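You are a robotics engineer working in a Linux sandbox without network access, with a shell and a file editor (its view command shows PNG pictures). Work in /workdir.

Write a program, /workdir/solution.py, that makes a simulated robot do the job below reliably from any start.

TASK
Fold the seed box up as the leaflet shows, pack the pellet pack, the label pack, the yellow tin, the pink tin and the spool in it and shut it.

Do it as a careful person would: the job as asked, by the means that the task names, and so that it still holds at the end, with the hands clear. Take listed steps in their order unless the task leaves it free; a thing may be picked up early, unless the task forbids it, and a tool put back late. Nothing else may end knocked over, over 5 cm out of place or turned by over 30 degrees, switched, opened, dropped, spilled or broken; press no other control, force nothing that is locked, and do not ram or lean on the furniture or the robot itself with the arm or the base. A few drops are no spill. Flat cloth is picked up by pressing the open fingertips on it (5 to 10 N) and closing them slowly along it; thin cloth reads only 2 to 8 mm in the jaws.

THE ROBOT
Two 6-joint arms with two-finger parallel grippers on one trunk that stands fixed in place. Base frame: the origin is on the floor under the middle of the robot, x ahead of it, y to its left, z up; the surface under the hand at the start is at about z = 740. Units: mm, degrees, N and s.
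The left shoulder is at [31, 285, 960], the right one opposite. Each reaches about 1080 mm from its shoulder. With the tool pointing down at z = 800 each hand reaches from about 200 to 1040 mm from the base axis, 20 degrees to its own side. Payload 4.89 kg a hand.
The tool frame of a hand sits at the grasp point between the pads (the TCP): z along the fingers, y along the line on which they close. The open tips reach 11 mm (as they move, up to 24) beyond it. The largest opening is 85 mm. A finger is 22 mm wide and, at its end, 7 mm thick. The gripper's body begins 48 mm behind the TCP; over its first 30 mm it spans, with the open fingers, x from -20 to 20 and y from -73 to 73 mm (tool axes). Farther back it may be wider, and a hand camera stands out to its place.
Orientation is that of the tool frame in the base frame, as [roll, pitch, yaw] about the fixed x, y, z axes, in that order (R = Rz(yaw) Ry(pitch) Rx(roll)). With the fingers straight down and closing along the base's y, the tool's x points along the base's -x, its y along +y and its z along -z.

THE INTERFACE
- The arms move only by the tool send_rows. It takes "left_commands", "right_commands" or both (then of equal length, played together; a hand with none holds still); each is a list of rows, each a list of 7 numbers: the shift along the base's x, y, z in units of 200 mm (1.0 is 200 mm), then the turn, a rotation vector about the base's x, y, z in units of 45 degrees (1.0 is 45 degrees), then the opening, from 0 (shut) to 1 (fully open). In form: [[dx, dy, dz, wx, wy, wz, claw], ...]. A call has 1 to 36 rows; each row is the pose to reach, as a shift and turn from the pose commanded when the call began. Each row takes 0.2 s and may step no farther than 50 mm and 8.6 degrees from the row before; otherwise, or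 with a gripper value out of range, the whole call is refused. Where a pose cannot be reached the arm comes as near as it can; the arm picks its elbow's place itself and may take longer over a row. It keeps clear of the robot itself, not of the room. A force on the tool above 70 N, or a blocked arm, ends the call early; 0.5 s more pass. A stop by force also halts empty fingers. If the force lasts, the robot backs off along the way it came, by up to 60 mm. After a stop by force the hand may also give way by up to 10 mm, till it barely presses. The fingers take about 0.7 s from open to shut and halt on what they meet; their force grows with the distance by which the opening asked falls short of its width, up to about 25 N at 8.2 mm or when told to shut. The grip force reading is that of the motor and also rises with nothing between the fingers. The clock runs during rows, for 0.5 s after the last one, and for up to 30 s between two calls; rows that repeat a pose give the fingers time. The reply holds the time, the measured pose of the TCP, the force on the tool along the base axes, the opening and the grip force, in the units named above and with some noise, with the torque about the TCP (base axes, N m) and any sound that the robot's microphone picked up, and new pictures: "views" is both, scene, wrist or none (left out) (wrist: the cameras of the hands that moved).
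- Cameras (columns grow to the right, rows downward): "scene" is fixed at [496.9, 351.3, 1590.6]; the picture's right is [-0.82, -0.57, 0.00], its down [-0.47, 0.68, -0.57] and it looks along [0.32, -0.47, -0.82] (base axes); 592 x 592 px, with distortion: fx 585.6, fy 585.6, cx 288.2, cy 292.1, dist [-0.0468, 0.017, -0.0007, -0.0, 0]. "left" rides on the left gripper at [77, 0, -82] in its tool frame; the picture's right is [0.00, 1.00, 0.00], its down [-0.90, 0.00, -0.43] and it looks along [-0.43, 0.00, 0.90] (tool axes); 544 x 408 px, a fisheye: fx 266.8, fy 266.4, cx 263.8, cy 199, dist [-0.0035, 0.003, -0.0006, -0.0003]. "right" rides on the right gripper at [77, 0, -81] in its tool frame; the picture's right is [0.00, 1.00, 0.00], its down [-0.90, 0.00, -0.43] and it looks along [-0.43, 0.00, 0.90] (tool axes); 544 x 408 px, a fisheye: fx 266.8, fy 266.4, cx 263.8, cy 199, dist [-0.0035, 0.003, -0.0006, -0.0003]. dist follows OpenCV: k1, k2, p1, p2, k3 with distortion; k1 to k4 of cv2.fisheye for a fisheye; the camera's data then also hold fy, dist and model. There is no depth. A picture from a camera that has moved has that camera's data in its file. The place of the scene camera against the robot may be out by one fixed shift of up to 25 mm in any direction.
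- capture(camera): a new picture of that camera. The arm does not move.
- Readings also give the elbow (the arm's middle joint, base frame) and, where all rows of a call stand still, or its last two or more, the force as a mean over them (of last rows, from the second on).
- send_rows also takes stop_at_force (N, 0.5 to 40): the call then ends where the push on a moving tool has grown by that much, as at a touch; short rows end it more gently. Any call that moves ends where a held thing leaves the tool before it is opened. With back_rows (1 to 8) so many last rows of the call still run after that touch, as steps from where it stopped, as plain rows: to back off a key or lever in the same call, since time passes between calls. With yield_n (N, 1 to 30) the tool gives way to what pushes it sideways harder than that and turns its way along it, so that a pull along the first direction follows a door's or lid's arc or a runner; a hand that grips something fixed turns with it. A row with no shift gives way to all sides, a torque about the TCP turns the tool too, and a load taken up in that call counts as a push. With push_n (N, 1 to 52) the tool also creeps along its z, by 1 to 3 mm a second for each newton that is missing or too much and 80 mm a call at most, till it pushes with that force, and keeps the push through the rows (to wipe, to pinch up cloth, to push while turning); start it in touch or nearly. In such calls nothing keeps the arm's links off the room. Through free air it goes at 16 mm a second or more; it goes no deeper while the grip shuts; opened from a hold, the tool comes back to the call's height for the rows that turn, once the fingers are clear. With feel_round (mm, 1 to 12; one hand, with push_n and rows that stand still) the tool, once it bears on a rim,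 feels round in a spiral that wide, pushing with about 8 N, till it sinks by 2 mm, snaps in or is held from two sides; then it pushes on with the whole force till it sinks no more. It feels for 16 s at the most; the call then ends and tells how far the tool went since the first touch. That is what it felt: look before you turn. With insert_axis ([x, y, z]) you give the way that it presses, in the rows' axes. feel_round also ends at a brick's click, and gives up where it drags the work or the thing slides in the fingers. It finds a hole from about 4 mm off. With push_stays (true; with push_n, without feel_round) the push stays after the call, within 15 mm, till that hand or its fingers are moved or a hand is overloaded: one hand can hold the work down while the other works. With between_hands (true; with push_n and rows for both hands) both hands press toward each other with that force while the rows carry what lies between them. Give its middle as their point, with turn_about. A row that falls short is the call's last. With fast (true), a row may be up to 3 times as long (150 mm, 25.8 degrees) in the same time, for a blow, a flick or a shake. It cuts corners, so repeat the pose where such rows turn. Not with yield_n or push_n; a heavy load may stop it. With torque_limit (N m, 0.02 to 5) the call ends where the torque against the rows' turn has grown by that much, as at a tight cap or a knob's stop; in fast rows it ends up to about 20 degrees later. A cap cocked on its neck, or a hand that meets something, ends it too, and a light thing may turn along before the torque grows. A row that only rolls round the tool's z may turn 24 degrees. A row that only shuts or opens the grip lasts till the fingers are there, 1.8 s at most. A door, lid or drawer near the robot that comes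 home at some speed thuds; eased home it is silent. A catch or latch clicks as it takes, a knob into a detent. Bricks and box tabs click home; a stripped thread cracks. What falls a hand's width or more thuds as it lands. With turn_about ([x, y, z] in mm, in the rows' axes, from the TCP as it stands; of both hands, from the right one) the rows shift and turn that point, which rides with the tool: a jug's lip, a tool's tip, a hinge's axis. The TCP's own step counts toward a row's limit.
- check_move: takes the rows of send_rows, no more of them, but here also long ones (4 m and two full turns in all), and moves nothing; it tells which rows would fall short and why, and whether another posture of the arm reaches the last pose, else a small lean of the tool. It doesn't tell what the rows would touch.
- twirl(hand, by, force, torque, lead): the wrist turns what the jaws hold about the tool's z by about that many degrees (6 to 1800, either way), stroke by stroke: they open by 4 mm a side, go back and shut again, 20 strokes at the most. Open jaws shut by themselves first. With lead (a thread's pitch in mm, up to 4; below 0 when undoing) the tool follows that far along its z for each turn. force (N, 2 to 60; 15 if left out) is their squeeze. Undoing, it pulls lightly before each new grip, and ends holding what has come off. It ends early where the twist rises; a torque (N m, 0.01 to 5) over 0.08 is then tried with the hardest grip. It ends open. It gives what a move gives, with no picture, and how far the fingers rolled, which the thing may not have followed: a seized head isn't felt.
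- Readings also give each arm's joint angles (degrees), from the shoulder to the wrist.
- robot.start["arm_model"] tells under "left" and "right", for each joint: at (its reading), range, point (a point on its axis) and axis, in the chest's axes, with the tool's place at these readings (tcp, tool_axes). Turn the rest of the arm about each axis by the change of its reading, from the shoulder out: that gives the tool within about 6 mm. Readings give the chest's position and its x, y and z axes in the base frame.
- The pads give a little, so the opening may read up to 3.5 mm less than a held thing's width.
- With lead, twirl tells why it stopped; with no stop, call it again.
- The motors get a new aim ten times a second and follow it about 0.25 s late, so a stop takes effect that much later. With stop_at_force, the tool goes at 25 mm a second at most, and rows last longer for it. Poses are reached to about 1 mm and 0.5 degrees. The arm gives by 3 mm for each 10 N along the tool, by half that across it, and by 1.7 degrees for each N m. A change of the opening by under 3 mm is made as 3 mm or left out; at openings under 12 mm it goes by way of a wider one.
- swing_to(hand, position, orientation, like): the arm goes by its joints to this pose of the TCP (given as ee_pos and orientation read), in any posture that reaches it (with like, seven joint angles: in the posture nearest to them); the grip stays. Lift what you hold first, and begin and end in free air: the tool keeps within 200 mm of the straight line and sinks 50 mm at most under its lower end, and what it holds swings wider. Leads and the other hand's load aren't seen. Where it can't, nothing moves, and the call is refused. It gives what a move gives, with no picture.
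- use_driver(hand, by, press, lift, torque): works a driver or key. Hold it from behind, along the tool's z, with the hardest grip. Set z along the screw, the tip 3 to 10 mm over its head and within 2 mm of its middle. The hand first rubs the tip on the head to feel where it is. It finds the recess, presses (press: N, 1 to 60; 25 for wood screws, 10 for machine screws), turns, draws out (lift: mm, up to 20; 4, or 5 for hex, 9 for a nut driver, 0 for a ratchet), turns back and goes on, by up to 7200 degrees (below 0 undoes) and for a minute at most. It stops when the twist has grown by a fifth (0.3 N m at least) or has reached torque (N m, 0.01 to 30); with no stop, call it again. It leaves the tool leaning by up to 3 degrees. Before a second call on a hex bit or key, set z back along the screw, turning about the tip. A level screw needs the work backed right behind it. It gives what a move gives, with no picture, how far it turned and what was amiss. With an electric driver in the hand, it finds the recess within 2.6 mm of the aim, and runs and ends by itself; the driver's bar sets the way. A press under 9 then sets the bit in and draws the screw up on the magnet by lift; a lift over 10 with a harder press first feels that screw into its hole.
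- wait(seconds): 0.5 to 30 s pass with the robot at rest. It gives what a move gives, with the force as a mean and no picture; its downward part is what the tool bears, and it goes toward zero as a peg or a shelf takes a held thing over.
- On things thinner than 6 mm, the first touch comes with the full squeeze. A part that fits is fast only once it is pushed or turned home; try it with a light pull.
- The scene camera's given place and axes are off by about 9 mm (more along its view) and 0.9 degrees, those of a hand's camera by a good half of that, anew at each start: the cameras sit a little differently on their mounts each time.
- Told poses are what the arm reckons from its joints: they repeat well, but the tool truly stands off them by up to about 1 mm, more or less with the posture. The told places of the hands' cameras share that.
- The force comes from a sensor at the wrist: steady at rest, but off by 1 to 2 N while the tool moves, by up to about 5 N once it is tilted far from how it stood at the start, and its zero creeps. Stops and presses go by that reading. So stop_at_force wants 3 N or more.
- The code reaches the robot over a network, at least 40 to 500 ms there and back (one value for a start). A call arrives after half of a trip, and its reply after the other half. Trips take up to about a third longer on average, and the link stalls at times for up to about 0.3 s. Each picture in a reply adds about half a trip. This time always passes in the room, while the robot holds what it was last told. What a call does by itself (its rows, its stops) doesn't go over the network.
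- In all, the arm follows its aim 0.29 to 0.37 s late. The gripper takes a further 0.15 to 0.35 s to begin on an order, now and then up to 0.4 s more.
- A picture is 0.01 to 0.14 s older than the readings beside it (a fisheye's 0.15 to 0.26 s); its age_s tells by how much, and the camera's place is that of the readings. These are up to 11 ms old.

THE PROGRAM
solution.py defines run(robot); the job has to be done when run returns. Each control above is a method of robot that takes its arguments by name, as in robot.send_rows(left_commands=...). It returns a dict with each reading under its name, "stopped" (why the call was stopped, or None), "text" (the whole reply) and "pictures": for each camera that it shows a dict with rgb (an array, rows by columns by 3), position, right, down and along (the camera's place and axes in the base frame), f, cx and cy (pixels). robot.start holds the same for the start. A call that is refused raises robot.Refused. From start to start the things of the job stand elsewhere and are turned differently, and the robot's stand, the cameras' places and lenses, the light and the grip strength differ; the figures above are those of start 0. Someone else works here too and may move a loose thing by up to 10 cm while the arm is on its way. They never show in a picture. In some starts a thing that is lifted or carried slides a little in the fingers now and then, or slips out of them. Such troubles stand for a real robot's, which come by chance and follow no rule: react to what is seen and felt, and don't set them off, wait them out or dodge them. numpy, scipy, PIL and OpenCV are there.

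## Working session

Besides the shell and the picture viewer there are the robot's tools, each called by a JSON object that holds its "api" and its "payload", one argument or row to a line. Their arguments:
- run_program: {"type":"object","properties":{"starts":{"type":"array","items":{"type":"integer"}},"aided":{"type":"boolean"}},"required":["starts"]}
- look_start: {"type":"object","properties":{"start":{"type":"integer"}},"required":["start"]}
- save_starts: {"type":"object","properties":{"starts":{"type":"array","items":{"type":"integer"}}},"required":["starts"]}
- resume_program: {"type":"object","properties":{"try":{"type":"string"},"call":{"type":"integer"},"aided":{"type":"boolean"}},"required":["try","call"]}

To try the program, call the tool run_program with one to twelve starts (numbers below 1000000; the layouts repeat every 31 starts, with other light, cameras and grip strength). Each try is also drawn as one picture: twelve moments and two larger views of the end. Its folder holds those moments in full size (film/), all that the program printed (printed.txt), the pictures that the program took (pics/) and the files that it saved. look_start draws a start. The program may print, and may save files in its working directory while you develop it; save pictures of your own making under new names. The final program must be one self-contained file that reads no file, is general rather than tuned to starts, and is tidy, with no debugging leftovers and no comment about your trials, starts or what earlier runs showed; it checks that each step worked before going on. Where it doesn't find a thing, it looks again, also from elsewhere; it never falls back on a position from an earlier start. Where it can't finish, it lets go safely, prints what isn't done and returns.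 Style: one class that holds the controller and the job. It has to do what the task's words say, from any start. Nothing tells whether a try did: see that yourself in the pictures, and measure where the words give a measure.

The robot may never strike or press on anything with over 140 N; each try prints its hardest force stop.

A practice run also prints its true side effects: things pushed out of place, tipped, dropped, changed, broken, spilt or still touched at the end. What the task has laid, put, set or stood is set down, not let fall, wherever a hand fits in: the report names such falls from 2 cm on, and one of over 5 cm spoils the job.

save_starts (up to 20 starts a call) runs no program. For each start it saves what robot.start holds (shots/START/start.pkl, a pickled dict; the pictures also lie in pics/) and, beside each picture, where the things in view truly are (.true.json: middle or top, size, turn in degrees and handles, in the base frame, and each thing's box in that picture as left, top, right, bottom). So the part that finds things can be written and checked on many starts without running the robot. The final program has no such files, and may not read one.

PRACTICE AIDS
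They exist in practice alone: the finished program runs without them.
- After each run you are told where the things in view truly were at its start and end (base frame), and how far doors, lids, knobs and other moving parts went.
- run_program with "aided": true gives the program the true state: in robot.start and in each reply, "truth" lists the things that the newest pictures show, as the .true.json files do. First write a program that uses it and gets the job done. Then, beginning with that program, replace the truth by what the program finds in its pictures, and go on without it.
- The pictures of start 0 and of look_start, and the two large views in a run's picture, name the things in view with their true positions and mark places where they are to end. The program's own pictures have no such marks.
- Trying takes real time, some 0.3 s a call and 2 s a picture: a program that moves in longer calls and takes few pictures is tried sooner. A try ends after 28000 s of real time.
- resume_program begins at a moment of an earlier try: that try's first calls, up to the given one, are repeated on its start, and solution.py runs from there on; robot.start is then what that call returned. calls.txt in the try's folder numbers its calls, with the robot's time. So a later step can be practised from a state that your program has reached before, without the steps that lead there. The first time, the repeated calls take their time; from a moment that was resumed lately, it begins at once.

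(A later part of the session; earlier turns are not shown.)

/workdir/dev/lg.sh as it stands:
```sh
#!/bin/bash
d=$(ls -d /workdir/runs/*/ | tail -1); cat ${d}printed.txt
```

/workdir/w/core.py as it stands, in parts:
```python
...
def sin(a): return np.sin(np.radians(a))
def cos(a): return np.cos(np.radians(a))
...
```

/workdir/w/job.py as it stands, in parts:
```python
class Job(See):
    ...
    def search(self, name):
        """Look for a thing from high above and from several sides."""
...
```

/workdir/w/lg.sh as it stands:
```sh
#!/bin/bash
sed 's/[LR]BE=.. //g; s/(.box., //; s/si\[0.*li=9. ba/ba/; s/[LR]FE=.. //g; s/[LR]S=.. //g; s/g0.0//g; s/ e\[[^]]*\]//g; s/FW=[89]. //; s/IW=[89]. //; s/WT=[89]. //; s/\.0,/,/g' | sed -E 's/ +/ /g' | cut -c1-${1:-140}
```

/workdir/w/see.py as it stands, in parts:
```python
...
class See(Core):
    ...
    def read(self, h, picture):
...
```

{"api": "run_program", "payload": {
  "starts": [62,63,73,76,79,81,82,87,88,92],
  "aided": true
}}

```text
start 62: the program ran to its end; ended at 911 s after 360 calls; force stops 0; side effects: none; picture: runs/059_start62/film.png
truly, at the start (base frame, mm): seed box middle [803.0, -305.0, 741.0], turned 173.0 degrees; pellet pack middle [751.0, 228.0, 752.0], turned 78.0 degrees; seed box inside top [803.0, -307.0, 743.0], turned 173.0 degrees; label pack middle [941.0, 35.0, 750.0], turned -147.0 degrees; yellow tin middle [844.0, 53.0, 751.0], turned -93.0 degrees; pink tin middle [880.0, 192.0, 751.0], turned -31.0 degrees; spool middle [986.0, 127.0, 753.0], turned 134.0 degrees; seed box right front ear middle [691.0, -178.0, 741.0], turned to -0.0 degrees (shut 90.0, open 0.0); seed box right side middle [677.0, -289.0, 741.0], turned to 0.0 degrees (shut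 90.0, open 0.0); seed box right back ear middle [664.0, -400.0, 741.0], turned to 0.0 degrees (shut 90.0, open 0.0); seed box front wall middle [817.0, -194.0, 741.0], turned to -0.0 degrees (shut 90.0, open 0.0); seed box wall top middle [821.0, -165.0, 741.0], turned to -0.0 degrees (shut 90.0, open 0.0); seed box inner wall middle [824.0, -137.0, 741.0], turned to -0.0 degrees (shut 90.0, open 0.0); seed box back wall middle [790.0, -416.0, 741.0], turned to -0.0 degrees (shut 90.0, open 0.0); seed box right lid wing middle [660.0, -511.0, 741.0], turned to 0.0 degrees (shut 90.0, open 0.0); seed box left front ear middle [943.0, -209.0, 741.0], turned to -0.0 degrees (shut 90.0, open 0.0)
truly, at the end (base frame, mm): seed box wall top middle [703.0, -57.0, 793.0], turned to 89.1 degrees (shut 90.0, open 0.0); seed box front wall middle [703.0, -54.0, 767.0], turned to 89.4 degrees (shut 90.0, open 0.0); seed box right front ear middle [630.0, -58.0, 767.0], turned to 89.6 degrees (shut 90.0, open 0.0); seed box lid flap middle [703.0, -65.0, 773.0], turned to 87.8 degrees (shut 90.0, open 0.0); seed box inner wall middle [703.0, -61.0, 768.0], turned to 90.1 degrees (shut 90.0, open 0.0); seed box back wall middle [705.0, -228.0, 767.0], turned to 87.5 degrees (shut 90.0, open 0.0); seed box lid middle [704.0, -148.0, 793.0], turned to 91.8 degrees (shut 90.0, open 0.0); seed box right lid wing middle [608.0, -145.0, 774.0], turned to 91.7 degrees (shut 90.0, open 0.0); seed box right side middle [602.0, -142.0, 767.0], turned to 89.3 degrees (shut 90.0, open 0.0); seed box left side middle [806.0, -139.0, 767.0], turned to 89.4 degrees (shut 90.0, open 0.0)
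truly, parts that move: seed box right front ear turns from 90 (shut) to 0 (open) degrees: -0 at the start, -41.5 to 164.5 on the way, 89.6 at the end; seed box right side turns from 90 (shut) to 0 (open) degrees: 0 at the start, 0 to 150.3 on the way, 89.3 at the end; seed box right back ear turns from 90 (shut) to 0 (open) degrees: 0 at the start, -41.4 to 168.9 on the way, 89.4 at the end; seed box front wall turns from 90 (shut) to 0 (open) degrees: -0 at the start, -0 to 90.6 on the way, 89.4 at the end; seed box wall top turns from 90 (shut) to 0 (open) degrees: -0 at the start, -0 to 98.2 on the way, 89.1 at the end; seed box inner wall turns from 90 (shut) to 0 (open) degrees: -0 at the start, -0 to 109 on the way, 90.1 at the end; seed box back wall turns from 90 (shut) to 0 (open) degrees: -0 at the start, -0.2 to 89.8 on the way, 87.5 at the end; seed box right lid wing turns from 90 (shut) to 0 (open) degrees: 0 at the start, 0 to 158.9 on the way, 91.7 at the end
log 998

start 63: the program ran to its end; ended at 963 s after 350 calls; force stops 0; side effects: none; picture: runs/059_start63/film.png
truly, at the start (base frame, mm): seed box middle [771.0, -304.0, 741.0], turned -170.0 degrees; pellet pack middle [960.0, 47.0, 752.0], turned -111.0 degrees; seed box inside top [772.0, -305.0, 743.0], turned -170.0 degrees; label pack middle [886.0, 170.0, 750.0], turned -152.0 degrees; yellow tin middle [672.0, 41.0, 751.0], turned 16.0 degrees; pink tin middle [753.0, 91.0, 751.0], turned -79.0 degrees; spool middle [852.0, -29.0, 753.0], turned -108.0 degrees; seed box right front ear middle [627.0, -215.0, 741.0], turned to -0.0 degrees (shut 90.0, open 0.0); seed box right side middle [646.0, -326.0, 741.0], turned to 0.0 degrees (shut 90.0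, open 0.0); seed box front wall middle [752.0, -193.0, 741.0], turned to -0.0 degrees (shut 90.0, open 0.0); seed box wall top middle [747.0, -165.0, 741.0], turned to -0.0 degrees (shut 90.0, open 0.0); seed box inner wall middle [742.0, -137.0, 741.0], turned to -0.0 degrees (shut 90.0, open 0.0); seed box right back ear middle [666.0, -436.0, 741.0], turned to 0.0 degrees (shut 90.0, open 0.0); seed box back wall middle [791.0, -414.0, 741.0], turned to -0.0 degrees (shut 90.0, open 0.0); seed box left front ear middle [877.0, -171.0, 741.0], turned to -0.0 degrees (shut 90.0, open 0.0); seed box left side middle [897.0, -281.0, 741.0], turned to 0.0 degrees (shut 90.0, open 0.0)
truly, at the end (base frame, mm): seed box middle [704.0, -141.0, 741.0], turned -179.0 degrees; seed box wall top middle [703.0, -57.0, 793.0], turned to 88.6 degrees (shut 90.0, open 0.0); seed box front wall middle [703.0, -54.0, 767.0], turned to 89.4 degrees (shut 90.0, open 0.0); seed box lid flap middle [703.0, -66.0, 774.0], turned to 88.0 degrees (shut 90.0, open 0.0); seed box inner wall middle [703.0, -61.0, 768.0], turned to 90.6 degrees (shut 90.0, open 0.0); seed box back wall middle [705.0, -229.0, 767.0], turned to 87.5 degrees (shut 90.0, open 0.0); seed box lid middle [704.0, -148.0, 794.0], turned to 91.6 degrees (shut 90.0, open 0.0); seed box right lid wing middle [608.0, -145.0, 774.0], turned to 93.1 degrees (shut 90.0, open 0.0); seed box right side middle [602.0, -142.0, 767.0], turned to 89.8 degrees (shut 90.0, open 0.0); seed box left lid wing middle [799.0, -143.0, 774.0], turned to 94.6 degrees (shut 90.0, open 0.0); seed box left side middle [806.0, -140.0, 767.0], turned to 89.3 degrees (shut 90.0, open 0.0)
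truly, parts that move: seed box right front ear turns from 90 (shut) to 0 (open) degrees: -0 at the start, -43.8 to 165.8 on the way, 89.6 at the end; seed box right side turns from 90 (shut) to 0 (open) degrees: 0 at the start, 0 to 150.8 on the way, 89.8 at the end; seed box front wall turns from 90 (shut) to 0 (open) degrees: -0 at the start, -0 to 90.6 on the way, 89.4 at the end; seed box wall top turns from 90 (shut) to 0 (open) degrees: -0 at the start, -0.1 to 98.2 on the way, 88.6 at the end; seed box inner wall turns from 90 (shut) to 0 (open) degrees: -0 at the start, -0 to 109.4 on the way, 90.6 at the end; seed box right back ear turns from 90 (shut) to 0 (open) degrees: 0 at the start, -43.7 to 167.7 on the way, 89.4 at the end; seed box back wall turns from 90 (shut) to 0 (open) degrees: -0 at the start, -0 to 89.7 on the way, 87.5 at the end; seed box left front ear turns from 90 (shut) to 0 (open) degrees: -0 at the start, -48.2 to 163.5 on the way, 89.6 at the end
log 293

start 73: the program ran to its end; ended at 1058 s after 371 calls; force stops 0; side effects: none; picture: runs/059_start73/film.png
truly, at the start (base frame, mm): seed box middle [846.0, -133.0, 741.0], turned 158.0 degrees; pellet pack middle [713.0, 182.0, 752.0], turned -41.0 degrees; seed box inside top [845.0, -134.0, 743.0], turned 158.0 degrees; label pack middle [937.0, 287.0, 750.0], turned -86.0 degrees; yellow tin middle [869.0, 324.0, 751.0], turned 114.0 degrees; pink tin middle [791.0, 291.0, 751.0], turned 82.0 degrees; spool middle [895.0, 158.0, 753.0], turned 21.0 degrees; seed box right back ear middle [686.0, -188.0, 741.0], turned to 0.0 degrees (shut 90.0, open 0.0); seed box right lid wing middle [653.0, -294.0, 741.0], turned to 0.0 degrees (shut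 90.0, open 0.0); seed box right side middle [728.0, -84.0, 741.0], turned to 0.0 degrees (shut 90.0, open 0.0); seed box back wall middle [803.0, -237.0, 741.0], turned to -0.0 degrees (shut 90.0, open 0.0); seed box lid middle [762.0, -335.0, 741.0], turned to 0.0 degrees (shut 90.0, open 0.0); seed box lid flap middle [723.0, -430.0, 741.0], turned to 0.0 degrees (shut 90.0, open 0.0); seed box right front ear middle [772.0, 20.0, 741.0], turned to -0.0 degrees (shut 90.0, open 0.0); seed box left lid wing middle [869.0, -383.0, 741.0], turned to 0.0 degrees (shut 90.0, open 0.0); seed box front wall middle [889.0, -29.0, 741.0], turned to -0.0 degrees (shut 90.0, open 0.0)
truly, at the end (base frame, mm): seed box middle [706.0, -143.0, 741.0], turned -178.0 degrees; seed box wall top middle [703.0, -60.0, 793.0], turned to 89.3 degrees (shut 90.0, open 0.0); seed box front wall middle [703.0, -56.0, 767.0], turned to 89.4 degrees (shut 90.0, open 0.0); seed box right front ear middle [631.0, -62.0, 767.0], turned to 89.6 degrees (shut 90.0, open 0.0); seed box inner wall middle [703.0, -63.0, 768.0], turned to 89.9 degrees (shut 90.0, open 0.0); seed box lid flap middle [703.0, -68.0, 769.0], turned to 87.3 degrees (shut 90.0, open 0.0); seed box back wall middle [708.0, -230.0, 767.0], turned to 88.2 degrees (shut 90.0, open 0.0); seed box lid middle [706.0, -150.0, 792.0], turned to 92.5 degrees (shut 90.0, open 0.0); seed box right lid wing middle [610.0, -150.0, 772.0], turned to 94.5 degrees (shut 90.0, open 0.0); seed box right side middle [604.0, -146.0, 767.0], turned to 89.5 degrees (shut 90.0, open 0.0); seed box left side middle [807.0, -140.0, 767.0], turned to 89.3 degrees (shut 90.0, open 0.0)
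truly, parts that move: seed box right back ear turns from 90 (shut) to 0 (open) degrees: 0 at the start, -52.1 to 167.9 on the way, 90.1 at the end; seed box right lid wing turns from 90 (shut) to 0 (open) degrees: 0 at the start, 0 to 161.6 on the way, 94.5 at the end; seed box right side turns from 90 (shut) to 0 (open) degrees: 0 at the start, 0 to 153.2 on the way, 89.5 at the end; seed box back wall turns from 90 (shut) to 0 (open) degrees: -0 at the start, -0 to 89.5 on the way, 88.2 at the end; seed box lid turns from 90 (shut) to 0 (open) degrees: 0 at the start, -1.5 to 92.5 on the way, 92.5 at the end; seed box lid flap turns from 90 (shut) to 0 (open) degrees: 0 at the start, 0 to 115.7 on the way, 87.3 at the end; seed box right front ear turns from 90 (shut) to 0 (open) degrees: -0 at the start, -52.1 to 164.1 on the way, 89.6 at the end; seed box left lid wing turns from 90 (shut) to 0 (open) degrees: 0 at the start, 0 to 163.4 on the way, 95.6 at the end
log 330

start 76: the program ran to its end; ended at 971 s after 403 calls; force stops 0; side effects: none; picture: runs/059_start76/film.png
truly, at the start (base frame, mm): seed box middle [791.0, -264.0, 741.0], turned 159.0 degrees; pellet pack middle [708.0, 14.0, 752.0], turned 87.0 degrees; seed box inside top [790.0, -266.0, 743.0], turned 159.0 degrees; label pack middle [923.0, 95.0, 750.0], turned -101.0 degrees; yellow tin middle [828.0, 139.0, 751.0], turned -97.0 degrees; pink tin middle [816.0, 54.0, 751.0], turned -13.0 degrees; spool middle [856.0, 275.0, 753.0], turned 21.0 degrees; seed box right back ear middle [632.0, -324.0, 741.0], turned to 0.0 degrees (shut 90.0, open 0.0); seed box right lid wing middle [603.0, -432.0, 741.0], turned to 0.0 degrees (shut 90.0, open 0.0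); seed box back wall middle [751.0, -369.0, 741.0], turned to -0.0 degrees (shut 90.0, open 0.0); seed box lid middle [714.0, -470.0, 741.0], turned to 0.0 degrees (shut 90.0, open 0.0); seed box right side middle [671.0, -220.0, 741.0], turned to 0.0 degrees (shut 90.0, open 0.0); seed box lid flap middle [678.0, -566.0, 741.0], turned to 0.0 degrees (shut 90.0, open 0.0); seed box left lid wing middle [822.0, -514.0, 741.0], turned to 0.0 degrees (shut 90.0, open 0.0); seed box left back ear middle [870.0, -413.0, 741.0], turned to 0.0 degrees (shut 90.0, open 0.0); seed box left side middle [910.0, -309.0, 741.0], turned to 0.0 degrees (shut 90.0, open 0.0)
truly, at the end (base frame, mm): seed box middle [705.0, -142.0, 741.0], turned -179.0 degrees; seed box wall top middle [703.0, -58.0, 793.0], turned to 89.9 degrees (shut 90.0, open 0.0); seed box front wall middle [703.0, -55.0, 767.0], turned to 89.4 degrees (shut 90.0, open 0.0); seed box lid flap middle [704.0, -66.0, 774.0], turned to 87.8 degrees (shut 90.0, open 0.0); seed box right front ear middle [631.0, -60.0, 767.0], turned to 89.6 degrees (shut 90.0, open 0.0); seed box back wall middle [707.0, -229.0, 767.0], turned to 87.5 degrees (shut 90.0, open 0.0); seed box lid middle [705.0, -149.0, 794.0], turned to 91.7 degrees (shut 90.0, open 0.0); seed box right lid wing middle [610.0, -147.0, 774.0], turned to 94.7 degrees (shut 90.0, open 0.0); seed box right side middle [604.0, -144.0, 767.0], turned to 89.4 degrees (shut 90.0, open 0.0); seed box left side middle [807.0, -139.0, 767.0], turned to 89.3 degrees (shut 90.0, open 0.0)
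truly, parts that move: seed box right back ear turns from 90 (shut) to 0 (open) degrees: 0 at the start, -51.8 to 165.8 on the way, 89.4 at the end; seed box right lid wing turns from 90 (shut) to 0 (open) degrees: 0 at the start, 0 to 163.7 on the way, 94.7 at the end; seed box back wall turns from 90 (shut) to 0 (open) degrees: -0 at the start, -0.1 to 90.5 on the way, 87.5 at the end; seed box lid turns from 90 (shut) to 0 (open) degrees: 0 at the start, -1.6 to 91.8 on the way, 91.7 at the end; seed box right side turns from 90 (shut) to 0 (open) degrees: 0 at the start, 0 to 153 on the way, 89.4 at the end; seed box lid flap turns from 90 (shut) to 0 (open) degrees: 0 at the start, 0 to 115.6 on the way, 87.8 at the end; seed box left lid wing turns from 90 (shut) to 0 (open) degrees: 0 at the start, 0 to 162.2 on the way, 93.6 at the end; seed box left back ear turns from 90 (shut) to 0 (open) degrees: 0 at the start, -39.7 to 169.8 on the way, 89.4 at the end
log 408

start 79: the program ran to its end; ended at 921 s after 338 calls; force stops 0; side effects: none; picture: runs/059_start79/film.png
truly, at the start (base frame, mm): seed box middle [751.0, -67.0, 741.0], turned 171.0 degrees; pellet pack middle [914.0, 153.0, 752.0], turned -20.0 degrees; seed box inside top [751.0, -69.0, 743.0], turned 171.0 degrees; label pack middle [805.0, 197.0, 750.0], turned 147.0 degrees; yellow tin middle [689.0, 197.0, 751.0], turned -173.0 degrees; pink tin middle [741.0, 416.0, 751.0], turned 17.0 degrees; spool middle [892.0, 298.0, 753.0], turned 12.0 degrees; seed box right back ear middle [609.0, -159.0, 741.0], turned to 0.0 degrees (shut 90.0, open 0.0); seed box right side middle [626.0, -48.0, 741.0], turned to 0.0 degrees (shut 90.0, open 0.0); seed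 box right lid wing middle [603.0, -270.0, 741.0], turned to 0.0 degrees (shut 90.0, open 0.0); seed box back wall middle [735.0, -178.0, 741.0], turned to -0.0 degrees (shut 90.0, open 0.0); seed box lid middle [719.0, -284.0, 741.0], turned to 0.0 degrees (shut 90.0, open 0.0); seed box right front ear middle [642.0, 63.0, 741.0], turned to -0.0 degrees (shut 90.0, open 0.0); seed box front wall middle [768.0, 44.0, 741.0], turned to -0.0 degrees (shut 90.0, open 0.0); seed box lid flap middle [704.0, -385.0, 741.0], turned to 0.0 degrees (shut 90.0, open 0.0); seed box left back ear middle [860.0, -197.0, 741.0], turned to 0.0 degrees (shut 90.0, open 0.0)
truly, at the end (base frame, mm): seed box middle [703.0, -140.0, 741.0], turned -179.0 degrees; seed box wall top middle [702.0, -56.0, 793.0], turned to 88.9 degrees (shut 90.0, open 0.0); seed box front wall middle [702.0, -53.0, 767.0], turned to 89.4 degrees (shut 90.0, open 0.0); seed box right front ear middle [630.0, -57.0, 767.0], turned to 89.6 degrees (shut 90.0, open 0.0); seed box lid flap middle [703.0, -64.0, 772.0], turned to 88.0 degrees (shut 90.0, open 0.0); seed box inner wall middle [703.0, -60.0, 768.0], turned to 90.3 degrees (shut 90.0, open 0.0); seed box back wall middle [704.0, -227.0, 767.0], turned to 88.2 degrees (shut 90.0, open 0.0); seed box lid middle [704.0, -147.0, 793.0], turned to 91.8 degrees (shut 90.0, open 0.0); seed box right lid wing middle [608.0, -144.0, 773.0], turned to 93.9 degrees (shut 90.0, open 0.0); seed box right side middle [602.0, -141.0, 767.0], turned to 89.8 degrees (shut 90.0, open 0.0); seed box left lid wing middle [799.0, -142.0, 773.0], turned to 93.1 degrees (shut 90.0, open 0.0); seed box left side middle [805.0, -139.0, 767.0], turned to 89.2 degrees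 (shut 90.0, open 0.0)
truly, parts that move: seed box right back ear turns from 90 (shut) to 0 (open) degrees: 0 at the start, -44.1 to 167.5 on the way, 90 at the end; seed box right side turns from 90 (shut) to 0 (open) degrees: 0 at the start, 0 to 150.9 on the way, 89.8 at the end; seed box right lid wing turns from 90 (shut) to 0 (open) degrees: 0 at the start, 0 to 161.5 on the way, 93.9 at the end; seed box back wall turns from 90 (shut) to 0 (open) degrees: -0 at the start, -0.2 to 90.5 on the way, 88.2 at the end; seed box lid turns from 90 (shut) to 0 (open) degrees: 0 at the start, -1.4 to 91.8 on the way, 91.8 at the end; seed box right front ear turns from 90 (shut) to 0 (open) degrees: -0 at the start, -44.2 to 163.5 on the way, 89.6 at the end; seed box front wall turns from 90 (shut) to 0 (open) degrees: -0 at the start, -0 to 90.7 on the way, 89.4 at the end; seed box lid flap turns from 90 (shut) to 0 (open) degrees: 0 at the start, 0 to 118.1 on the way, 88 at the end
log 804

start 81: the program ran to its end; ended at 849 s after 340 calls; force stops 0; side effects: none; picture: runs/059_start81/film.png
truly, at the start (base frame, mm): seed box middle [845.0, -137.0, 741.0], turned 163.0 degrees; pellet pack middle [811.0, 149.0, 752.0], turned 105.0 degrees; seed box inside top [844.0, -139.0, 743.0], turned 163.0 degrees; label pack middle [719.0, 161.0, 750.0], turned 130.0 degrees; yellow tin middle [914.0, 317.0, 751.0], turned -77.0 degrees; pink tin middle [739.0, 269.0, 751.0], turned -123.0 degrees; spool middle [752.0, 348.0, 753.0], turned -159.0 degrees; seed box right back ear middle [691.0, -207.0, 741.0], turned to 0.0 degrees (shut 90.0, open 0.0); seed box right lid wing middle [668.0, -316.0, 741.0], turned to 0.0 degrees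 (shut 90.0, open 0.0); seed box back wall middle [812.0, -245.0, 741.0], turned to -0.0 degrees (shut 90.0, open 0.0); seed box lid middle [780.0, -347.0, 741.0], turned to 0.0 degrees (shut 90.0, open 0.0); seed box right side middle [723.0, -100.0, 741.0], turned to 0.0 degrees (shut 90.0, open 0.0); seed box lid flap middle [750.0, -445.0, 741.0], turned to 0.0 degrees (shut 90.0, open 0.0); seed box left lid wing middle [891.0, -384.0, 741.0], turned to 0.0 degrees (shut 90.0, open 0.0); seed box right front ear middle [757.0, 8.0, 741.0], turned to -0.0 degrees (shut 90.0, open 0.0); seed box left back ear middle [933.0, -281.0, 741.0], turned to 0.0 degrees (shut 90.0, open 0.0)
truly, at the end (base frame, mm): seed box middle [706.0, -144.0, 741.0], turned -179.0 degrees; seed box wall top middle [704.0, -60.0, 793.0], turned to 89.5 degrees (shut 90.0, open 0.0); seed box front wall middle [704.0, -57.0, 767.0], turned to 89.4 degrees (shut 90.0, open 0.0); seed box right front ear middle [632.0, -61.0, 767.0], turned to 89.6 degrees (shut 90.0, open 0.0); seed box inner wall middle [704.0, -64.0, 768.0], turned to 89.7 degrees (shut 90.0, open 0.0); seed box lid flap middle [704.0, -68.0, 771.0], turned to 87.2 degrees (shut 90.0, open 0.0); seed box back wall middle [707.0, -231.0, 767.0], turned to 87.8 degrees (shut 90.0, open 0.0); seed box lid middle [706.0, -151.0, 792.0], turned to 92.5 degrees (shut 90.0, open 0.0); seed box right lid wing middle [610.0, -149.0, 772.0], turned to 93.2 degrees (shut 90.0, open 0.0); seed box right side middle [604.0, -145.0, 767.0], turned to 89.3 degrees (shut 90.0, open 0.0); seed box left side middle [807.0, -142.0, 767.0], turned to 89.3 degrees (shut 90.0, open 0.0)
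truly, parts that move: seed box right back ear turns from 90 (shut) to 0 (open) degrees: 0 at the start, -44.6 to 167.8 on the way, 89.5 at the end; seed box right lid wing turns from 90 (shut) to 0 (open) degrees: 0 at the start, 0 to 161.3 on the way, 93.2 at the end; seed box back wall turns from 90 (shut) to 0 (open) degrees: -0 at the start, -0.1 to 88.8 on the way, 87.8 at the end; seed box lid turns from 90 (shut) to 0 (open) degrees: 0 at the start, -1.4 to 92.5 on the way, 92.5 at the end; seed box right side turns from 90 (shut) to 0 (open) degrees: 0 at the start, 0 to 151 on the way, 89.3 at the end; seed box lid flap turns from 90 (shut) to 0 (open) degrees: 0 at the start, 0 to 115.5 on the way, 87.2 at the end; seed box left lid wing turns from 90 (shut) to 0 (open) degrees: 0 at the start, 0 to 162.9 on the way, 94.4 at the end; seed box right front ear turns from 90 (shut) to 0 (open) degrees: -0 at the start, -44.7 to 164.3 on the way, 89.6 at the end
log 987

start 82: the program ran to its end; ended at 998 s after 335 calls; force stops 0; side effects: none; picture: runs/059_start82/film.png
truly, at the start (base frame, mm): seed box middle [773.0, 12.0, 741.0], turned -150.0 degrees; pellet pack middle [692.0, 247.0, 752.0], turned -169.0 degrees; seed box inside top [774.0, 10.0, 743.0], turned -150.0 degrees; label pack middle [881.0, 265.0, 750.0], turned 39.0 degrees; yellow tin middle [666.0, 353.0, 751.0], turned 147.0 degrees; pink tin middle [888.0, 363.0, 751.0], turned 99.0 degrees; spool middle [786.0, 322.0, 753.0], turned -3.0 degrees; seed box right side middle [662.0, -52.0, 741.0], turned to 0.0 degrees (shut 90.0, open 0.0); seed box right back ear middle [718.0, -149.0, 741.0], turned to 0.0 degrees (shut 90.0, open 0.0); seed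 box right front ear middle [607.0, 46.0, 741.0], turned to -0.0 degrees (shut 90.0, open 0.0); seed box right lid wing middle [782.0, -240.0, 741.0], turned to 0.0 degrees (shut 90.0, open 0.0); seed box inner wall middle [688.0, 159.0, 741.0], turned to -0.0 degrees (shut 90.0, open 0.0); seed box back wall middle [829.0, -86.0, 741.0], turned to -0.0 degrees (shut 90.0, open 0.0); seed box front wall middle [717.0, 109.0, 741.0], turned to -0.0 degrees (shut 90.0, open 0.0); seed box wall top middle [703.0, 134.0, 741.0], turned to -0.0 degrees (shut 90.0, open 0.0); seed box lid middle [882.0, -179.0, 741.0], turned to 0.0 degrees (shut 90.0, open 0.0)
truly, at the end (base frame, mm): seed box middle [705.0, -138.0, 741.0], turned -180.0 degrees; seed box wall top middle [705.0, -55.0, 793.0], turned to 87.0 degrees (shut 90.0, open 0.0); seed box front wall middle [705.0, -52.0, 767.0], turned to 89.4 degrees (shut 90.0, open 0.0); seed box right front ear middle [632.0, -55.0, 767.0], turned to 89.6 degrees (shut 90.0, open 0.0); seed box inner wall middle [705.0, -59.0, 768.0], turned to 92.2 degrees (shut 90.0, open 0.0); seed box lid flap middle [705.0, -63.0, 770.0], turned to 86.9 degrees (shut 90.0, open 0.0); seed box back wall middle [705.0, -226.0, 767.0], turned to 87.6 degrees (shut 90.0, open 0.0); seed box lid middle [705.0, -145.0, 792.0], turned to 92.8 degrees (shut 90.0, open 0.0); seed box right lid wing middle [609.0, -142.0, 772.0], turned to 93.6 degrees (shut 90.0, open 0.0); seed box right side middle [603.0, -138.0, 767.0], turned to 89.8 degrees (shut 90.0, open 0.0); seed box left lid wing middle [800.0, -142.0, 772.0], turned to 95.3 degrees (shut 90.0, open 0.0); seed box left side middle [806.0, -138.0, 767.0], turned to 89.4 degrees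 (shut 90.0, open 0.0)
truly, parts that move: seed box right side turns from 90 (shut) to 0 (open) degrees: 0 at the start, 0 to 152.2 on the way, 89.8 at the end; seed box right back ear turns from 90 (shut) to 0 (open) degrees: 0 at the start, -49.1 to 168.8 on the way, 89.5 at the end; seed box right front ear turns from 90 (shut) to 0 (open) degrees: -0 at the start, -49.1 to 163.5 on the way, 89.6 at the end; seed box right lid wing turns from 90 (shut) to 0 (open) degrees: 0 at the start, 0 to 160.6 on the way, 93.6 at the end; seed box inner wall turns from 90 (shut) to 0 (open) degrees: -0 at the start, -0 to 109.7 on the way, 92.2 at the end; seed box back wall turns from 90 (shut) to 0 (open) degrees: -0 at the start, -0.1 to 90.5 on the way, 87.6 at the end; seed box front wall turns from 90 (shut) to 0 (open) degrees: -0 at the start, -0 to 90.5 on the way, 89.4 at the end; seed box wall top turns from 90 (shut) to 0 (open) degrees: -0 at the start, -0 to 98 on the way, 87 at the end
log 642

start 87: the program ran to its end; ended at 917 s after 356 calls; force stops 0; side effects: none; picture: runs/059_start87/film.png
truly, at the start (base frame, mm): seed box middle [827.0, -211.0, 741.0], turned -164.0 degrees; pellet pack middle [936.0, 61.0, 752.0], turned -113.0 degrees; seed box inside top [827.0, -213.0, 743.0], turned -164.0 degrees; label pack middle [820.0, 123.0, 750.0], turned -28.0 degrees; yellow tin middle [653.0, -71.0, 751.0], turned 9.0 degrees; pink tin middle [707.0, 38.0, 751.0], turned -99.0 degrees; spool middle [637.0, 145.0, 753.0], turned -4.0 degrees; seed box right side middle [704.0, -245.0, 741.0], turned to 0.0 degrees (shut 90.0, open 0.0); seed box right front ear middle [674.0, -137.0, 741.0], turned to -0.0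 degrees (shut 90.0, open 0.0); seed box right back ear middle [734.0, -353.0, 741.0], turned to 0.0 degrees (shut 90.0, open 0.0); seed box front wall middle [797.0, -103.0, 741.0], turned to -0.0 degrees (shut 90.0, open 0.0); seed box wall top middle [789.0, -75.0, 741.0], turned to -0.0 degrees (shut 90.0, open 0.0); seed box inner wall middle [781.0, -48.0, 741.0], turned to -0.0 degrees (shut 90.0, open 0.0); seed box back wall middle [857.0, -319.0, 741.0], turned to -0.0 degrees (shut 90.0, open 0.0); seed box right lid wing middle [774.0, -457.0, 741.0], turned to 0.0 degrees (shut 90.0, open 0.0)
truly, at the end (base frame, mm): seed box middle [705.0, -139.0, 741.0], turned 180.0 degrees; seed box wall top middle [705.0, -56.0, 793.0], turned to 89.7 degrees (shut 90.0, open 0.0); seed box front wall middle [705.0, -52.0, 767.0], turned to 89.4 degrees (shut 90.0, open 0.0); seed box right front ear middle [633.0, -56.0, 767.0], turned to 89.6 degrees (shut 90.0, open 0.0); seed box inner wall middle [705.0, -59.0, 767.0], turned to 89.5 degrees (shut 90.0, open 0.0); seed box lid flap middle [705.0, -63.0, 769.0], turned to 88.0 degrees (shut 90.0, open 0.0); seed box back wall middle [705.0, -226.0, 767.0], turned to 89.0 degrees (shut 90.0, open 0.0); seed box lid middle [705.0, -145.0, 791.0], turned to 92.0 degrees (shut 90.0, open 0.0); seed box right lid wing middle [609.0, -142.0, 771.0], turned to 94.4 degrees (shut 90.0, open 0.0); seed box right side middle [603.0, -139.0, 767.0], turned to 90.5 degrees (shut 90.0, open 0.0); seed box left side middle [806.0, -139.0, 767.0], turned to 89.3 degrees (shut 90.0, open 0.0)
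truly, parts that move: seed box right side turns from 90 (shut) to 0 (open) degrees: 0 at the start, 0 to 155.1 on the way, 90.5 at the end; seed box right front ear turns from 90 (shut) to 0 (open) degrees: -0 at the start, -58.9 to 164.8 on the way, 89.6 at the end; seed box right back ear turns from 90 (shut) to 0 (open) degrees: 0 at the start, -58.9 to 168 on the way, 90 at the end; seed box front wall turns from 90 (shut) to 0 (open) degrees: -0 at the start, -0 to 90.5 on the way, 89.4 at the end; seed box wall top turns from 90 (shut) to 0 (open) degrees: -0 at the start, -0.1 to 98.1 on the way, 89.7 at the end; seed box inner wall turns from 90 (shut) to 0 (open) degrees: -0 at the start, -0 to 109.8 on the way, 89.5 at the end; seed box back wall turns from 90 (shut) to 0 (open) degrees: -0 at the start, -0 to 90 on the way, 89 at the end; seed box right lid wing turns from 90 (shut) to 0 (open) degrees: 0 at the start, 0 to 163 on the way, 94.4 at the end
log 784

start 88: the program ran to its end; ended at 876 s after 345 calls; force stops 0; side effects: none; picture: runs/059_start88/film.png
truly, at the start (base frame, mm): seed box middle [801.0, -132.0, 741.0], turned 178.0 degrees; pellet pack middle [803.0, 160.0, 752.0], turned -43.0 degrees; seed box inside top [801.0, -134.0, 743.0], turned 178.0 degrees; label pack middle [730.0, 284.0, 750.0], turned -52.0 degrees; yellow tin middle [659.0, 118.0, 751.0], turned 124.0 degrees; pink tin middle [937.0, 242.0, 751.0], turned 47.0 degrees; spool middle [858.0, 318.0, 753.0], turned -112.0 degrees; seed box right back ear middle [670.0, -239.0, 741.0], turned to 0.0 degrees (shut 90.0, open 0.0); seed box right side middle [674.0, -128.0, 741.0], turned to 0.0 degrees (shut 90.0, open 0.0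); seed box right lid wing middle [676.0, -350.0, 741.0], turned to 0.0 degrees (shut 90.0, open 0.0); seed box right front ear middle [678.0, -15.0, 741.0], turned to -0.0 degrees (shut 90.0, open 0.0); seed box back wall middle [797.0, -245.0, 741.0], turned to -0.0 degrees (shut 90.0, open 0.0); seed box lid middle [793.0, -351.0, 741.0], turned to 0.0 degrees (shut 90.0, open 0.0); seed box front wall middle [805.0, -20.0, 741.0], turned to -0.0 degrees (shut 90.0, open 0.0); seed box wall top middle [806.0, 9.0, 741.0], turned to -0.0 degrees (shut 90.0, open 0.0)
truly, at the end (base frame, mm): seed box middle [705.0, -142.0, 741.0], turned -179.0 degrees; seed box wall top middle [703.0, -58.0, 793.0], turned to 88.7 degrees (shut 90.0, open 0.0); seed box front wall middle [703.0, -55.0, 767.0], turned to 89.4 degrees (shut 90.0, open 0.0); seed box lid flap middle [703.0, -67.0, 774.0], turned to 87.9 degrees (shut 90.0, open 0.0); seed box right front ear middle [631.0, -60.0, 767.0], turned to 89.6 degrees (shut 90.0, open 0.0); seed box back wall middle [706.0, -230.0, 767.0], turned to 87.5 degrees (shut 90.0, open 0.0); seed box lid middle [705.0, -149.0, 794.0], turned to 91.6 degrees (shut 90.0, open 0.0); seed box right lid wing middle [609.0, -147.0, 774.0], turned to 93.9 degrees (shut 90.0, open 0.0); seed box right side middle [603.0, -144.0, 767.0], turned to 89.4 degrees (shut 90.0, open 0.0); seed box left side middle [806.0, -140.0, 767.0], turned to 89.3 degrees (shut 90.0, open 0.0)
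truly, parts that move: seed box right back ear turns from 90 (shut) to 0 (open) degrees: 0 at the start, -50.1 to 167.6 on the way, 89.4 at the end; seed box right side turns from 90 (shut) to 0 (open) degrees: 0 at the start, 0 to 152.4 on the way, 89.4 at the end; seed box right lid wing turns from 90 (shut) to 0 (open) degrees: 0 at the start, 0 to 162.2 on the way, 93.9 at the end; seed box right front ear turns from 90 (shut) to 0 (open) degrees: -0 at the start, -50.1 to 163.2 on the way, 89.6 at the end; seed box back wall turns from 90 (shut) to 0 (open) degrees: -0 at the start, -0.1 to 89.3 on the way, 87.5 at the end; seed box lid turns from 90 (shut) to 0 (open) degrees: 0 at the start, -1.3 to 91.8 on the way, 91.6 at the end; seed box front wall turns from 90 (shut) to 0 (open) degrees: -0 at the start, -0 to 90.7 on the way, 89.4 at the end; seed box wall top turns from 90 (shut) to 0 (open) degrees: -0 at the start, -0 to 98.2 on the way, 88.7 at the end
log 102

start 92: the program ran to its end; ended at 664 s after 255 calls; force stops 1, the hardest at 97 N; side effects: none; picture: runs/059_start92/film.png
truly, at the start (base frame, mm): seed box middle [812.0, -103.0, 741.0], turned -166.0 degrees; pellet pack middle [933.0, 203.0, 752.0], turned 102.0 degrees; seed box inside top [813.0, -105.0, 743.0], turned -166.0 degrees; label pack middle [717.0, 365.0, 750.0], turned 103.0 degrees; yellow tin middle [844.0, 268.0, 751.0], turned 46.0 degrees; pink tin middle [1039.0, 223.0, 751.0], turned -128.0 degrees; spool middle [727.0, 157.0, 753.0], turned -93.0 degrees; seed box right side middle [689.0, -134.0, 741.0], turned to 0.0 degrees (shut 90.0, open 0.0); seed box right front ear middle [662.0, -25.0, 741.0], turned to -0.0 degrees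 (shut 90.0, open 0.0); seed box inner wall middle [771.0, 61.0, 741.0], turned to -0.0 degrees (shut 90.0, open 0.0); seed box right back ear middle [716.0, -242.0, 741.0], turned to 0.0 degrees (shut 90.0, open 0.0); seed box wall top middle [778.0, 34.0, 741.0], turned to -0.0 degrees (shut 90.0, open 0.0); seed box front wall middle [785.0, 6.0, 741.0], turned to -0.0 degrees (shut 90.0, open 0.0); seed box right lid wing middle [752.0, -347.0, 741.0], turned to 0.0 degrees (shut 90.0, open 0.0)
truly, at the end (base frame, mm): seed box middle [710.0, -145.0, 741.0], turned -179.0 degrees; pellet pack middle [933.0, 203.0, 752.0], turned 102.0 degrees; seed box inside top [710.0, -146.0, 743.0], turned -179.0 degrees; label pack middle [717.0, 365.0, 750.0], turned 103.0 degrees; yellow tin middle [844.0, 268.0, 751.0], turned 46.0 degrees; pink tin middle [1039.0, 223.0, 751.0], turned -128.0 degrees; spool middle [727.0, 157.0, 753.0], turned -93.0 degrees; seed box lid flap middle [717.0, -439.0, 821.0], turned to 68.2 degrees (shut 90.0, open 0.0); seed box wall top middle [708.0, -61.0, 793.0], turned to 86.3 degrees (shut 90.0, open 0.0); seed box inner wall middle [709.0, -65.0, 768.0], turned to 92.9 degrees (shut 90.0, open 0.0); seed box front wall middle [708.0, -58.0, 767.0], turned to 89.4 degrees (shut 90.0, open 0.0); seed box right lid wing middle [619.0, -359.0, 798.0], turned to 92.3 degrees (shut 90.0, open 0.0); seed box right front ear middle [636.0, -63.0, 767.0], turned to 89.6 degrees (shut 90.0, open 0.0); seed box left front ear middle [781.0, -60.0, 768.0], turned to 89.6 degrees (shut 90.0, open 0.0); seed box right side middle [609.0, -147.0, 767.0], turned to 89.1 degrees (shut 90.0, open 0.0); seed box left side middle [812.0, -142.0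, 767.0], turned to 89.0 degrees (shut 90.0, open 0.0)
truly, parts that move: seed box right side turns from 90 (shut) to 0 (open) degrees: 0 at the start, 0 to 151.7 on the way, 89.1 at the end; seed box right front ear turns from 90 (shut) to 0 (open) degrees: -0 at the start, -47.1 to 162.3 on the way, 89.6 at the end; seed box inner wall turns from 90 (shut) to 0 (open) degrees: -0 at the start, -0 to 109.2 on the way, 92.9 at the end; seed box right back ear turns from 90 (shut) to 0 (open) degrees: 0 at the start, -47.1 to 166.8 on the way, 89 at the end; seed box wall top turns from 90 (shut) to 0 (open) degrees: -0 at the start, -0 to 98 on the way, 86.3 at the end; seed box front wall turns from 90 (shut) to 0 (open) degrees: -0 at the start, -0 to 90.8 on the way, 89.4 at the end; seed box right lid wing turns from 90 (shut) to 0 (open) degrees: 0 at the start, 0 to 159.2 on the way, 92.3 at the end; seed box back wall turns from 90 (shut) to 0 (open) degrees: -0 at the start, -0.1 to 27.1 on the way, 16.7 at the end
log 733
FAILED fold_lid_edges the arm was stopped: stopped in row 27 (right hand): the force on the tool passed its limit at 97 N (the readings are from after the stop); the commanded pose is now the measured one
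```

```bash
cd /workdir/w; sed -n '/=== fold_back/,$p' log/059_733.txt | ./lg.sh 200 | sed 's/si\[0\].*li=9.//' | tail -22; tail -12 ../runs/059_start92/calls.txt; grep -c . log/059_*.txt | head -0; grep -hE "slipped|FAILED|SIDE|>> [^ ]" log/059_*.txt | cut -c1-170 | grep -v click | head -30
```

```text
#212 arc t=556 | L [ -6.1 194.5 7.9] F[ 8.9 -0.3 34.4] | R [-129.6 202. 36.5] F[-12.6 0. 11.9] 
#215 over t=565 | R [-79.1 275.1 13.5] F[-1.4 -1. 3.4] 
#217 over t=572 | R [-79. 275.1 12.6] F[-2.4 -0.8 2.5] 
#219 over t=578 | R [-78.9 275.1 12.3] F[-2.2 -0.9 1.8] 
 look 223 BW=16 LLW=94 RLW=92 [711, -149, 766.0], -179, 16)
#223 fit t=586 good 406 stray 0 err [0.5 5.1 0.4] ba=19  wi[0]=91 wi[1]=94
#223 angle t=586 wing 93.9
#229 edge t=598 | R [-10.8 354.8 0.2] F[-0.2 19.6 3.7] 
#230 arc t=601 | L [ -6.1 194.6 7.9] F[-1.6 -7.3 35.2] | R [-11.1 333.4 37.4] F[ 3.4 13.1 14.5] 
#233 over t=609 | R [-10.6 297.7 25.6] F[-0. 4. -1.9] 
#235 over t=615 | R [-10.8 297.7 25.4] F[-1.1 3. -1.5] 
#237 over t=620 | R [-10.7 297.6 25.6] F[-0.6 3.5 -1.3] 
 look 241 BW=16 LLW=94 LF=68 RLW=92 [711, -148, 765.0], -179, 16)
#241 fit t=629 good 687 stray 0 err [0.1 4.9 0.5] ba=16  wi[0]=91 wi[1]=93 fl=67
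#241 angle t=629 flap 67.4
 look 247 LLW=94 [710, -145, 741.0], -179, 0)
#247 fit t=643 good 785 stray 0 err [0.8 1.9 0.5] ba=16 wi[0]=90 wi[1]=93 fl=68
#252 hold t=654 | L [ 0.6 -24.8 8. ] F[ 1.3 -0.7 26.1] 
#253 >> stops so far: 1, the hardest at 97 N stopped in row 27 (right hand): the force on the tool passed its limit
FAILED fold_lid_edges the arm was stopped: stopped in row 27 (right hand): the force on the tool passed its limit at 97 N (the readings are from after the stop); the commanded pose is now the measured
#254 >> stops so far: 1, the hardest at 97 N 
#255 >> stops so far: 1, the hardest at 97 N 
244 635.9 s send_rows
245 638.7 s send_rows
246 642.9 s send_rows
247 643.0 s capture
248 647.2 s send_rows
249 649.2 s send_rows
250 650.8 s send_rows
251 652.2 s send_rows
252 653.6 s send_rows
253 659.5 s send_rows
254 661.5 s send_rows
255 663.5 s send_rows
#284 slipped t=813 | L [ -89.4 -220.4   44.7] e[0. 0. 0.] F[ 0.1 -0.8  0.7] g24.0
#338 slipped t=803 | L [ -22.  -193.7   43.4] e[0. 0. 0.] F[-0.4 -0.1  0.4] g43.9
#253 >> stops so far: 1, the hardest at 97 N stopped in row 27 (right hand): the force on the tool passed its limit
FAILED fold_lid_edges the arm was stopped: stopped in row 27 (right hand): the force on the tool passed its limit at 97 N (the readings are from after the stop); the comm
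#254 >> stops so far: 1, the hardest at 97 N 
#255 >> stops so far: 1, the hardest at 97 N 
```

View /workdir/runs/059_start92/film.png

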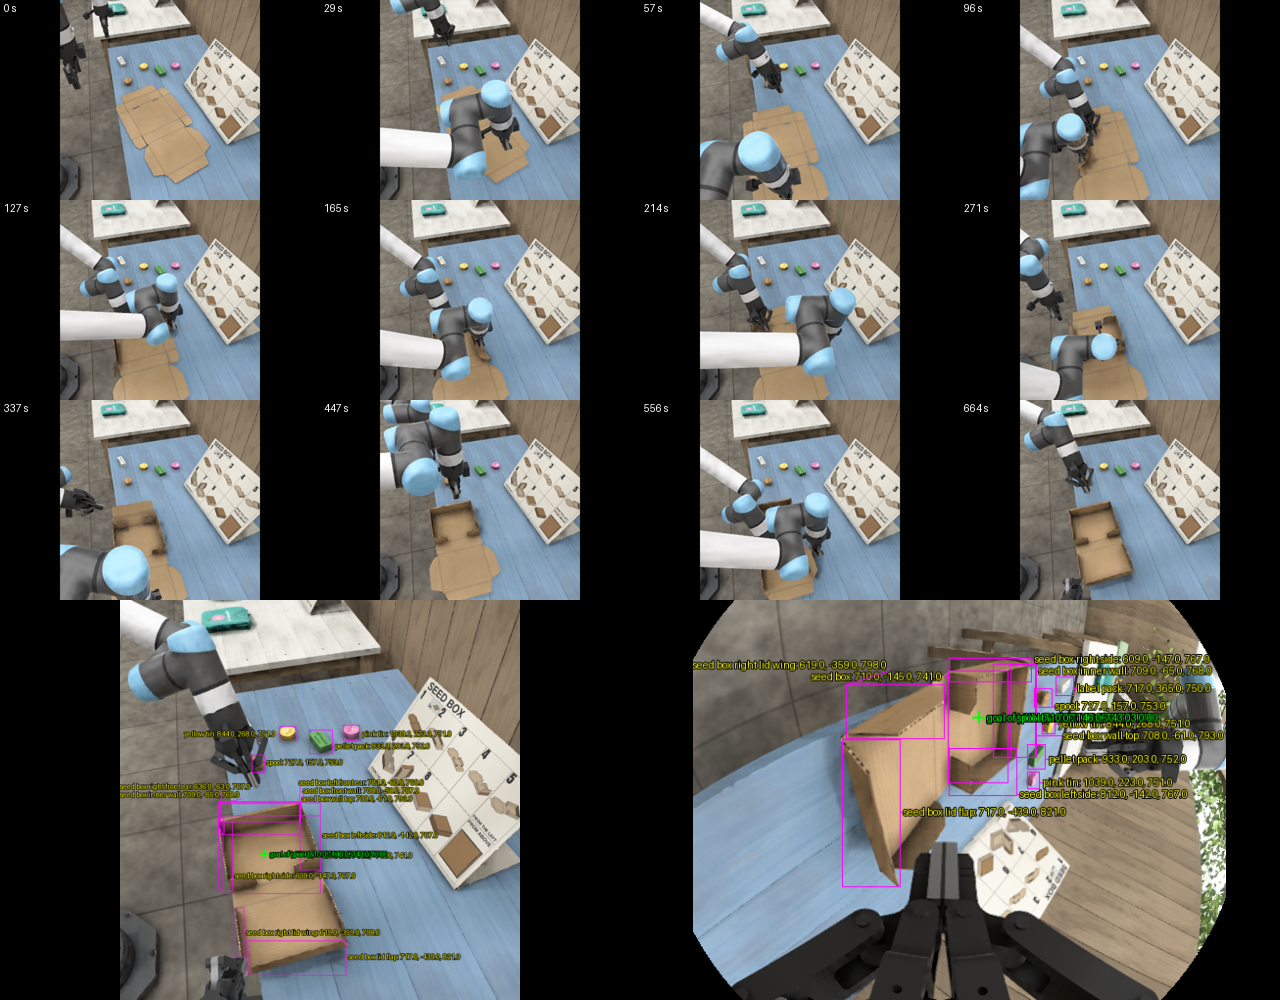

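```bash
cd /workdir/w; cat > /tmp/j.py <<'E'
import re,glob,numpy as np
for f in sorted(glob.glob('log/05[139]_*.txt')):
    t=open(f).read(); out=[]
    for step,y in(('fold_sides',45),('fold_front',-125),('fold_back',323)):
        m=re.search(rf'=== {step} .*edge=([\d.]+)',t)
        if not m: continue
        part=t[:m.start()] if step!='fold_back' else t[:t.index('hold',m.end())]
        b=re.findall(r"'box', \[([\d.-]+), ([\d.-]+), [\d.]+\], ([\d.-]+)",part)[-1]; x,_,yaw=map(float,b); a=np.radians(yaw)
        e=float(m[1]); out.append(f'{step[5:]} jut={(e-(x-y*np.sin(a)))/np.cos(a):.0f} yaw={(yaw%360)-180:.0f}')
    print(f[4:11],'edge %.1f'%e,' | '.join(out))
E
python /tmp/j.py
```

```text
051_140 edge 640.7 sides jut=73 yaw=0 | front jut=72 yaw=-1
051_244 edge 589.7 sides jut=74 yaw=0 | front jut=75 yaw=-1
051_310 edge 589.6 sides jut=75 yaw=1 | front jut=73 yaw=0
051_352 edge 590.5 sides jut=74 yaw=0 | front jut=73 yaw=0
051_534 edge 589.9 sides jut=72 yaw=0 | front jut=71 yaw=0
051_793 edge 590.9 sides jut=72 yaw=0 | front jut=71 yaw=0
053_078 edge 639.6 sides jut=73 yaw=0 | front jut=71 yaw=0
053_102 edge 590.0 sides jut=74 yaw=0 | front jut=74 yaw=-1
053_244 edge 589.8 sides jut=74 yaw=0 | front jut=72 yaw=0
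053_290 edge 590.3 sides jut=74 yaw=0 | front jut=72 yaw=0
053_352 edge 590.2 sides jut=72 yaw=0 | front jut=71 yaw=0
053_457 edge 589.8 sides jut=73 yaw=0 | front jut=71 yaw=0
053_493 edge 640.3 sides jut=75 yaw=1 | front jut=71 yaw=1
053_649 edge 591.2 sides jut=75 yaw=1 | front jut=71 yaw=1
053_793 edge 590.9 sides jut=72 yaw=0 | front jut=70 yaw=0
053_890 edge 590.7 sides jut=72 yaw=0 | front jut=70 yaw=0
059_102 edge 591.2 sides jut=72 yaw=0 | front jut=71 yaw=0 | back jut=71 yaw=0
059_293 edge 589.7 sides jut=73 yaw=0 | front jut=71 yaw=0 | back jut=71 yaw=0
059_330 edge 590.6 sides jut=72 yaw=0 | front jut=71 yaw=0 | back jut=71 yaw=0
059_408 edge 591.0 sides jut=71 yaw=-1 | front jut=74 yaw=-1 | back jut=70 yaw=0
059_642 edge 590.3 sides jut=73 yaw=0 | front jut=71 yaw=0 | back jut=71 yaw=0
059_733 edge 641.1 sides jut=72 yaw=0 | front jut=71 yaw=0 | back jut=71 yaw=0
059_784 edge 590.4 sides jut=72 yaw=0 | front jut=71 yaw=0 | back jut=72 yaw=0
059_804 edge 589.4 sides jut=72 yaw=0 | front jut=72 yaw=0 | back jut=72 yaw=0
059_987 edge 590.1 sides jut=73 yaw=0 | front jut=73 yaw=-1 | back jut=71 yaw=0
059_998 edge 589.3 sides jut=74 yaw=0 | front jut=73 yaw=0 | back jut=72 yaw=0
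```

```bash
cd /workdir/w; for f in log/059_*.txt; do echo -n "$f: "; grep -E "angle t|rim t|rolled|slipped|drag t|on top|set down|lid 1[56][58]|edge t" $f | awk '{k=$2; if(k=="angle") printf "%s%d ",substr($4,1,1),$5; else printf "%s ",substr(k,1,3)}'; echo; done; for f in log/059_*.txt; do sed -n '/=== pack/,$p' $f | grep -E " tray " | tail -5 | awk '{printf "%s ",$(NF-2)=="pack"||$(NF-2)=="tin"?$(NF-1):$0=="x"?"":$5 ~ /^[0-9]/ ? $5:$6}'; echo; done | cut -c1-100
```

```text
log/059_102.txt: dra dra s86 edg s86 rol rim w92 edg w95 edg f67 set set set set set lid lid 
log/059_293.txt: dra dra s86 edg s87 rol rim w91 edg w94 edg f65 on set set set set set lid lid 
log/059_330.txt: dra dra s87 edg s87 rol rim w93 edg w95 edg f66 set on sli set set set set lid lid 
log/059_408.txt: dra dra dra s86 edg s85 rol rim w93 edg w93 edg f64 set on set set sli set set lid lid 
log/059_642.txt: dra dra s87 edg s87 rol rim w91 edg w95 edg f68 set set set set set lid lid 
log/059_733.txt: dra dra s86 edg edg edg s85 rol rim w91 edg w93 edg f67 
log/059_784.txt: dra dra s87 edg s87 rol rim w93 edg w94 edg f65 on set set set set set lid lid 
log/059_804.txt: dra dra s86 edg s85 rol rim w92 edg w93 edg f66 set set set set set lid lid 
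log/059_987.txt: dra dra s85 edg s85 rol rim w92 edg w94 edg f64 set set set set set lid lid 
log/059_998.txt: dra dra s85 edg s87 rol rim w90 edg w94 edg f64 set on set set set on set lid lid 
0.82 1.00 0.88 0.94 0.69 
0.94 1.00 0.88 0.84 0.76 
0.74 1.00 0.88 0.89 0.73 
0.95 1.00 0.90 0.91 0.72 
0.73 1.00 0.86 0.87 0.72 

0.97 1.00 0.88 0.88 0.75 
0.91 1.00 0.90 0.89 0.72 
0.96 1.00 0.90 0.89 0.76 
1.00 1.00 0.90 0.91 0.73 
```

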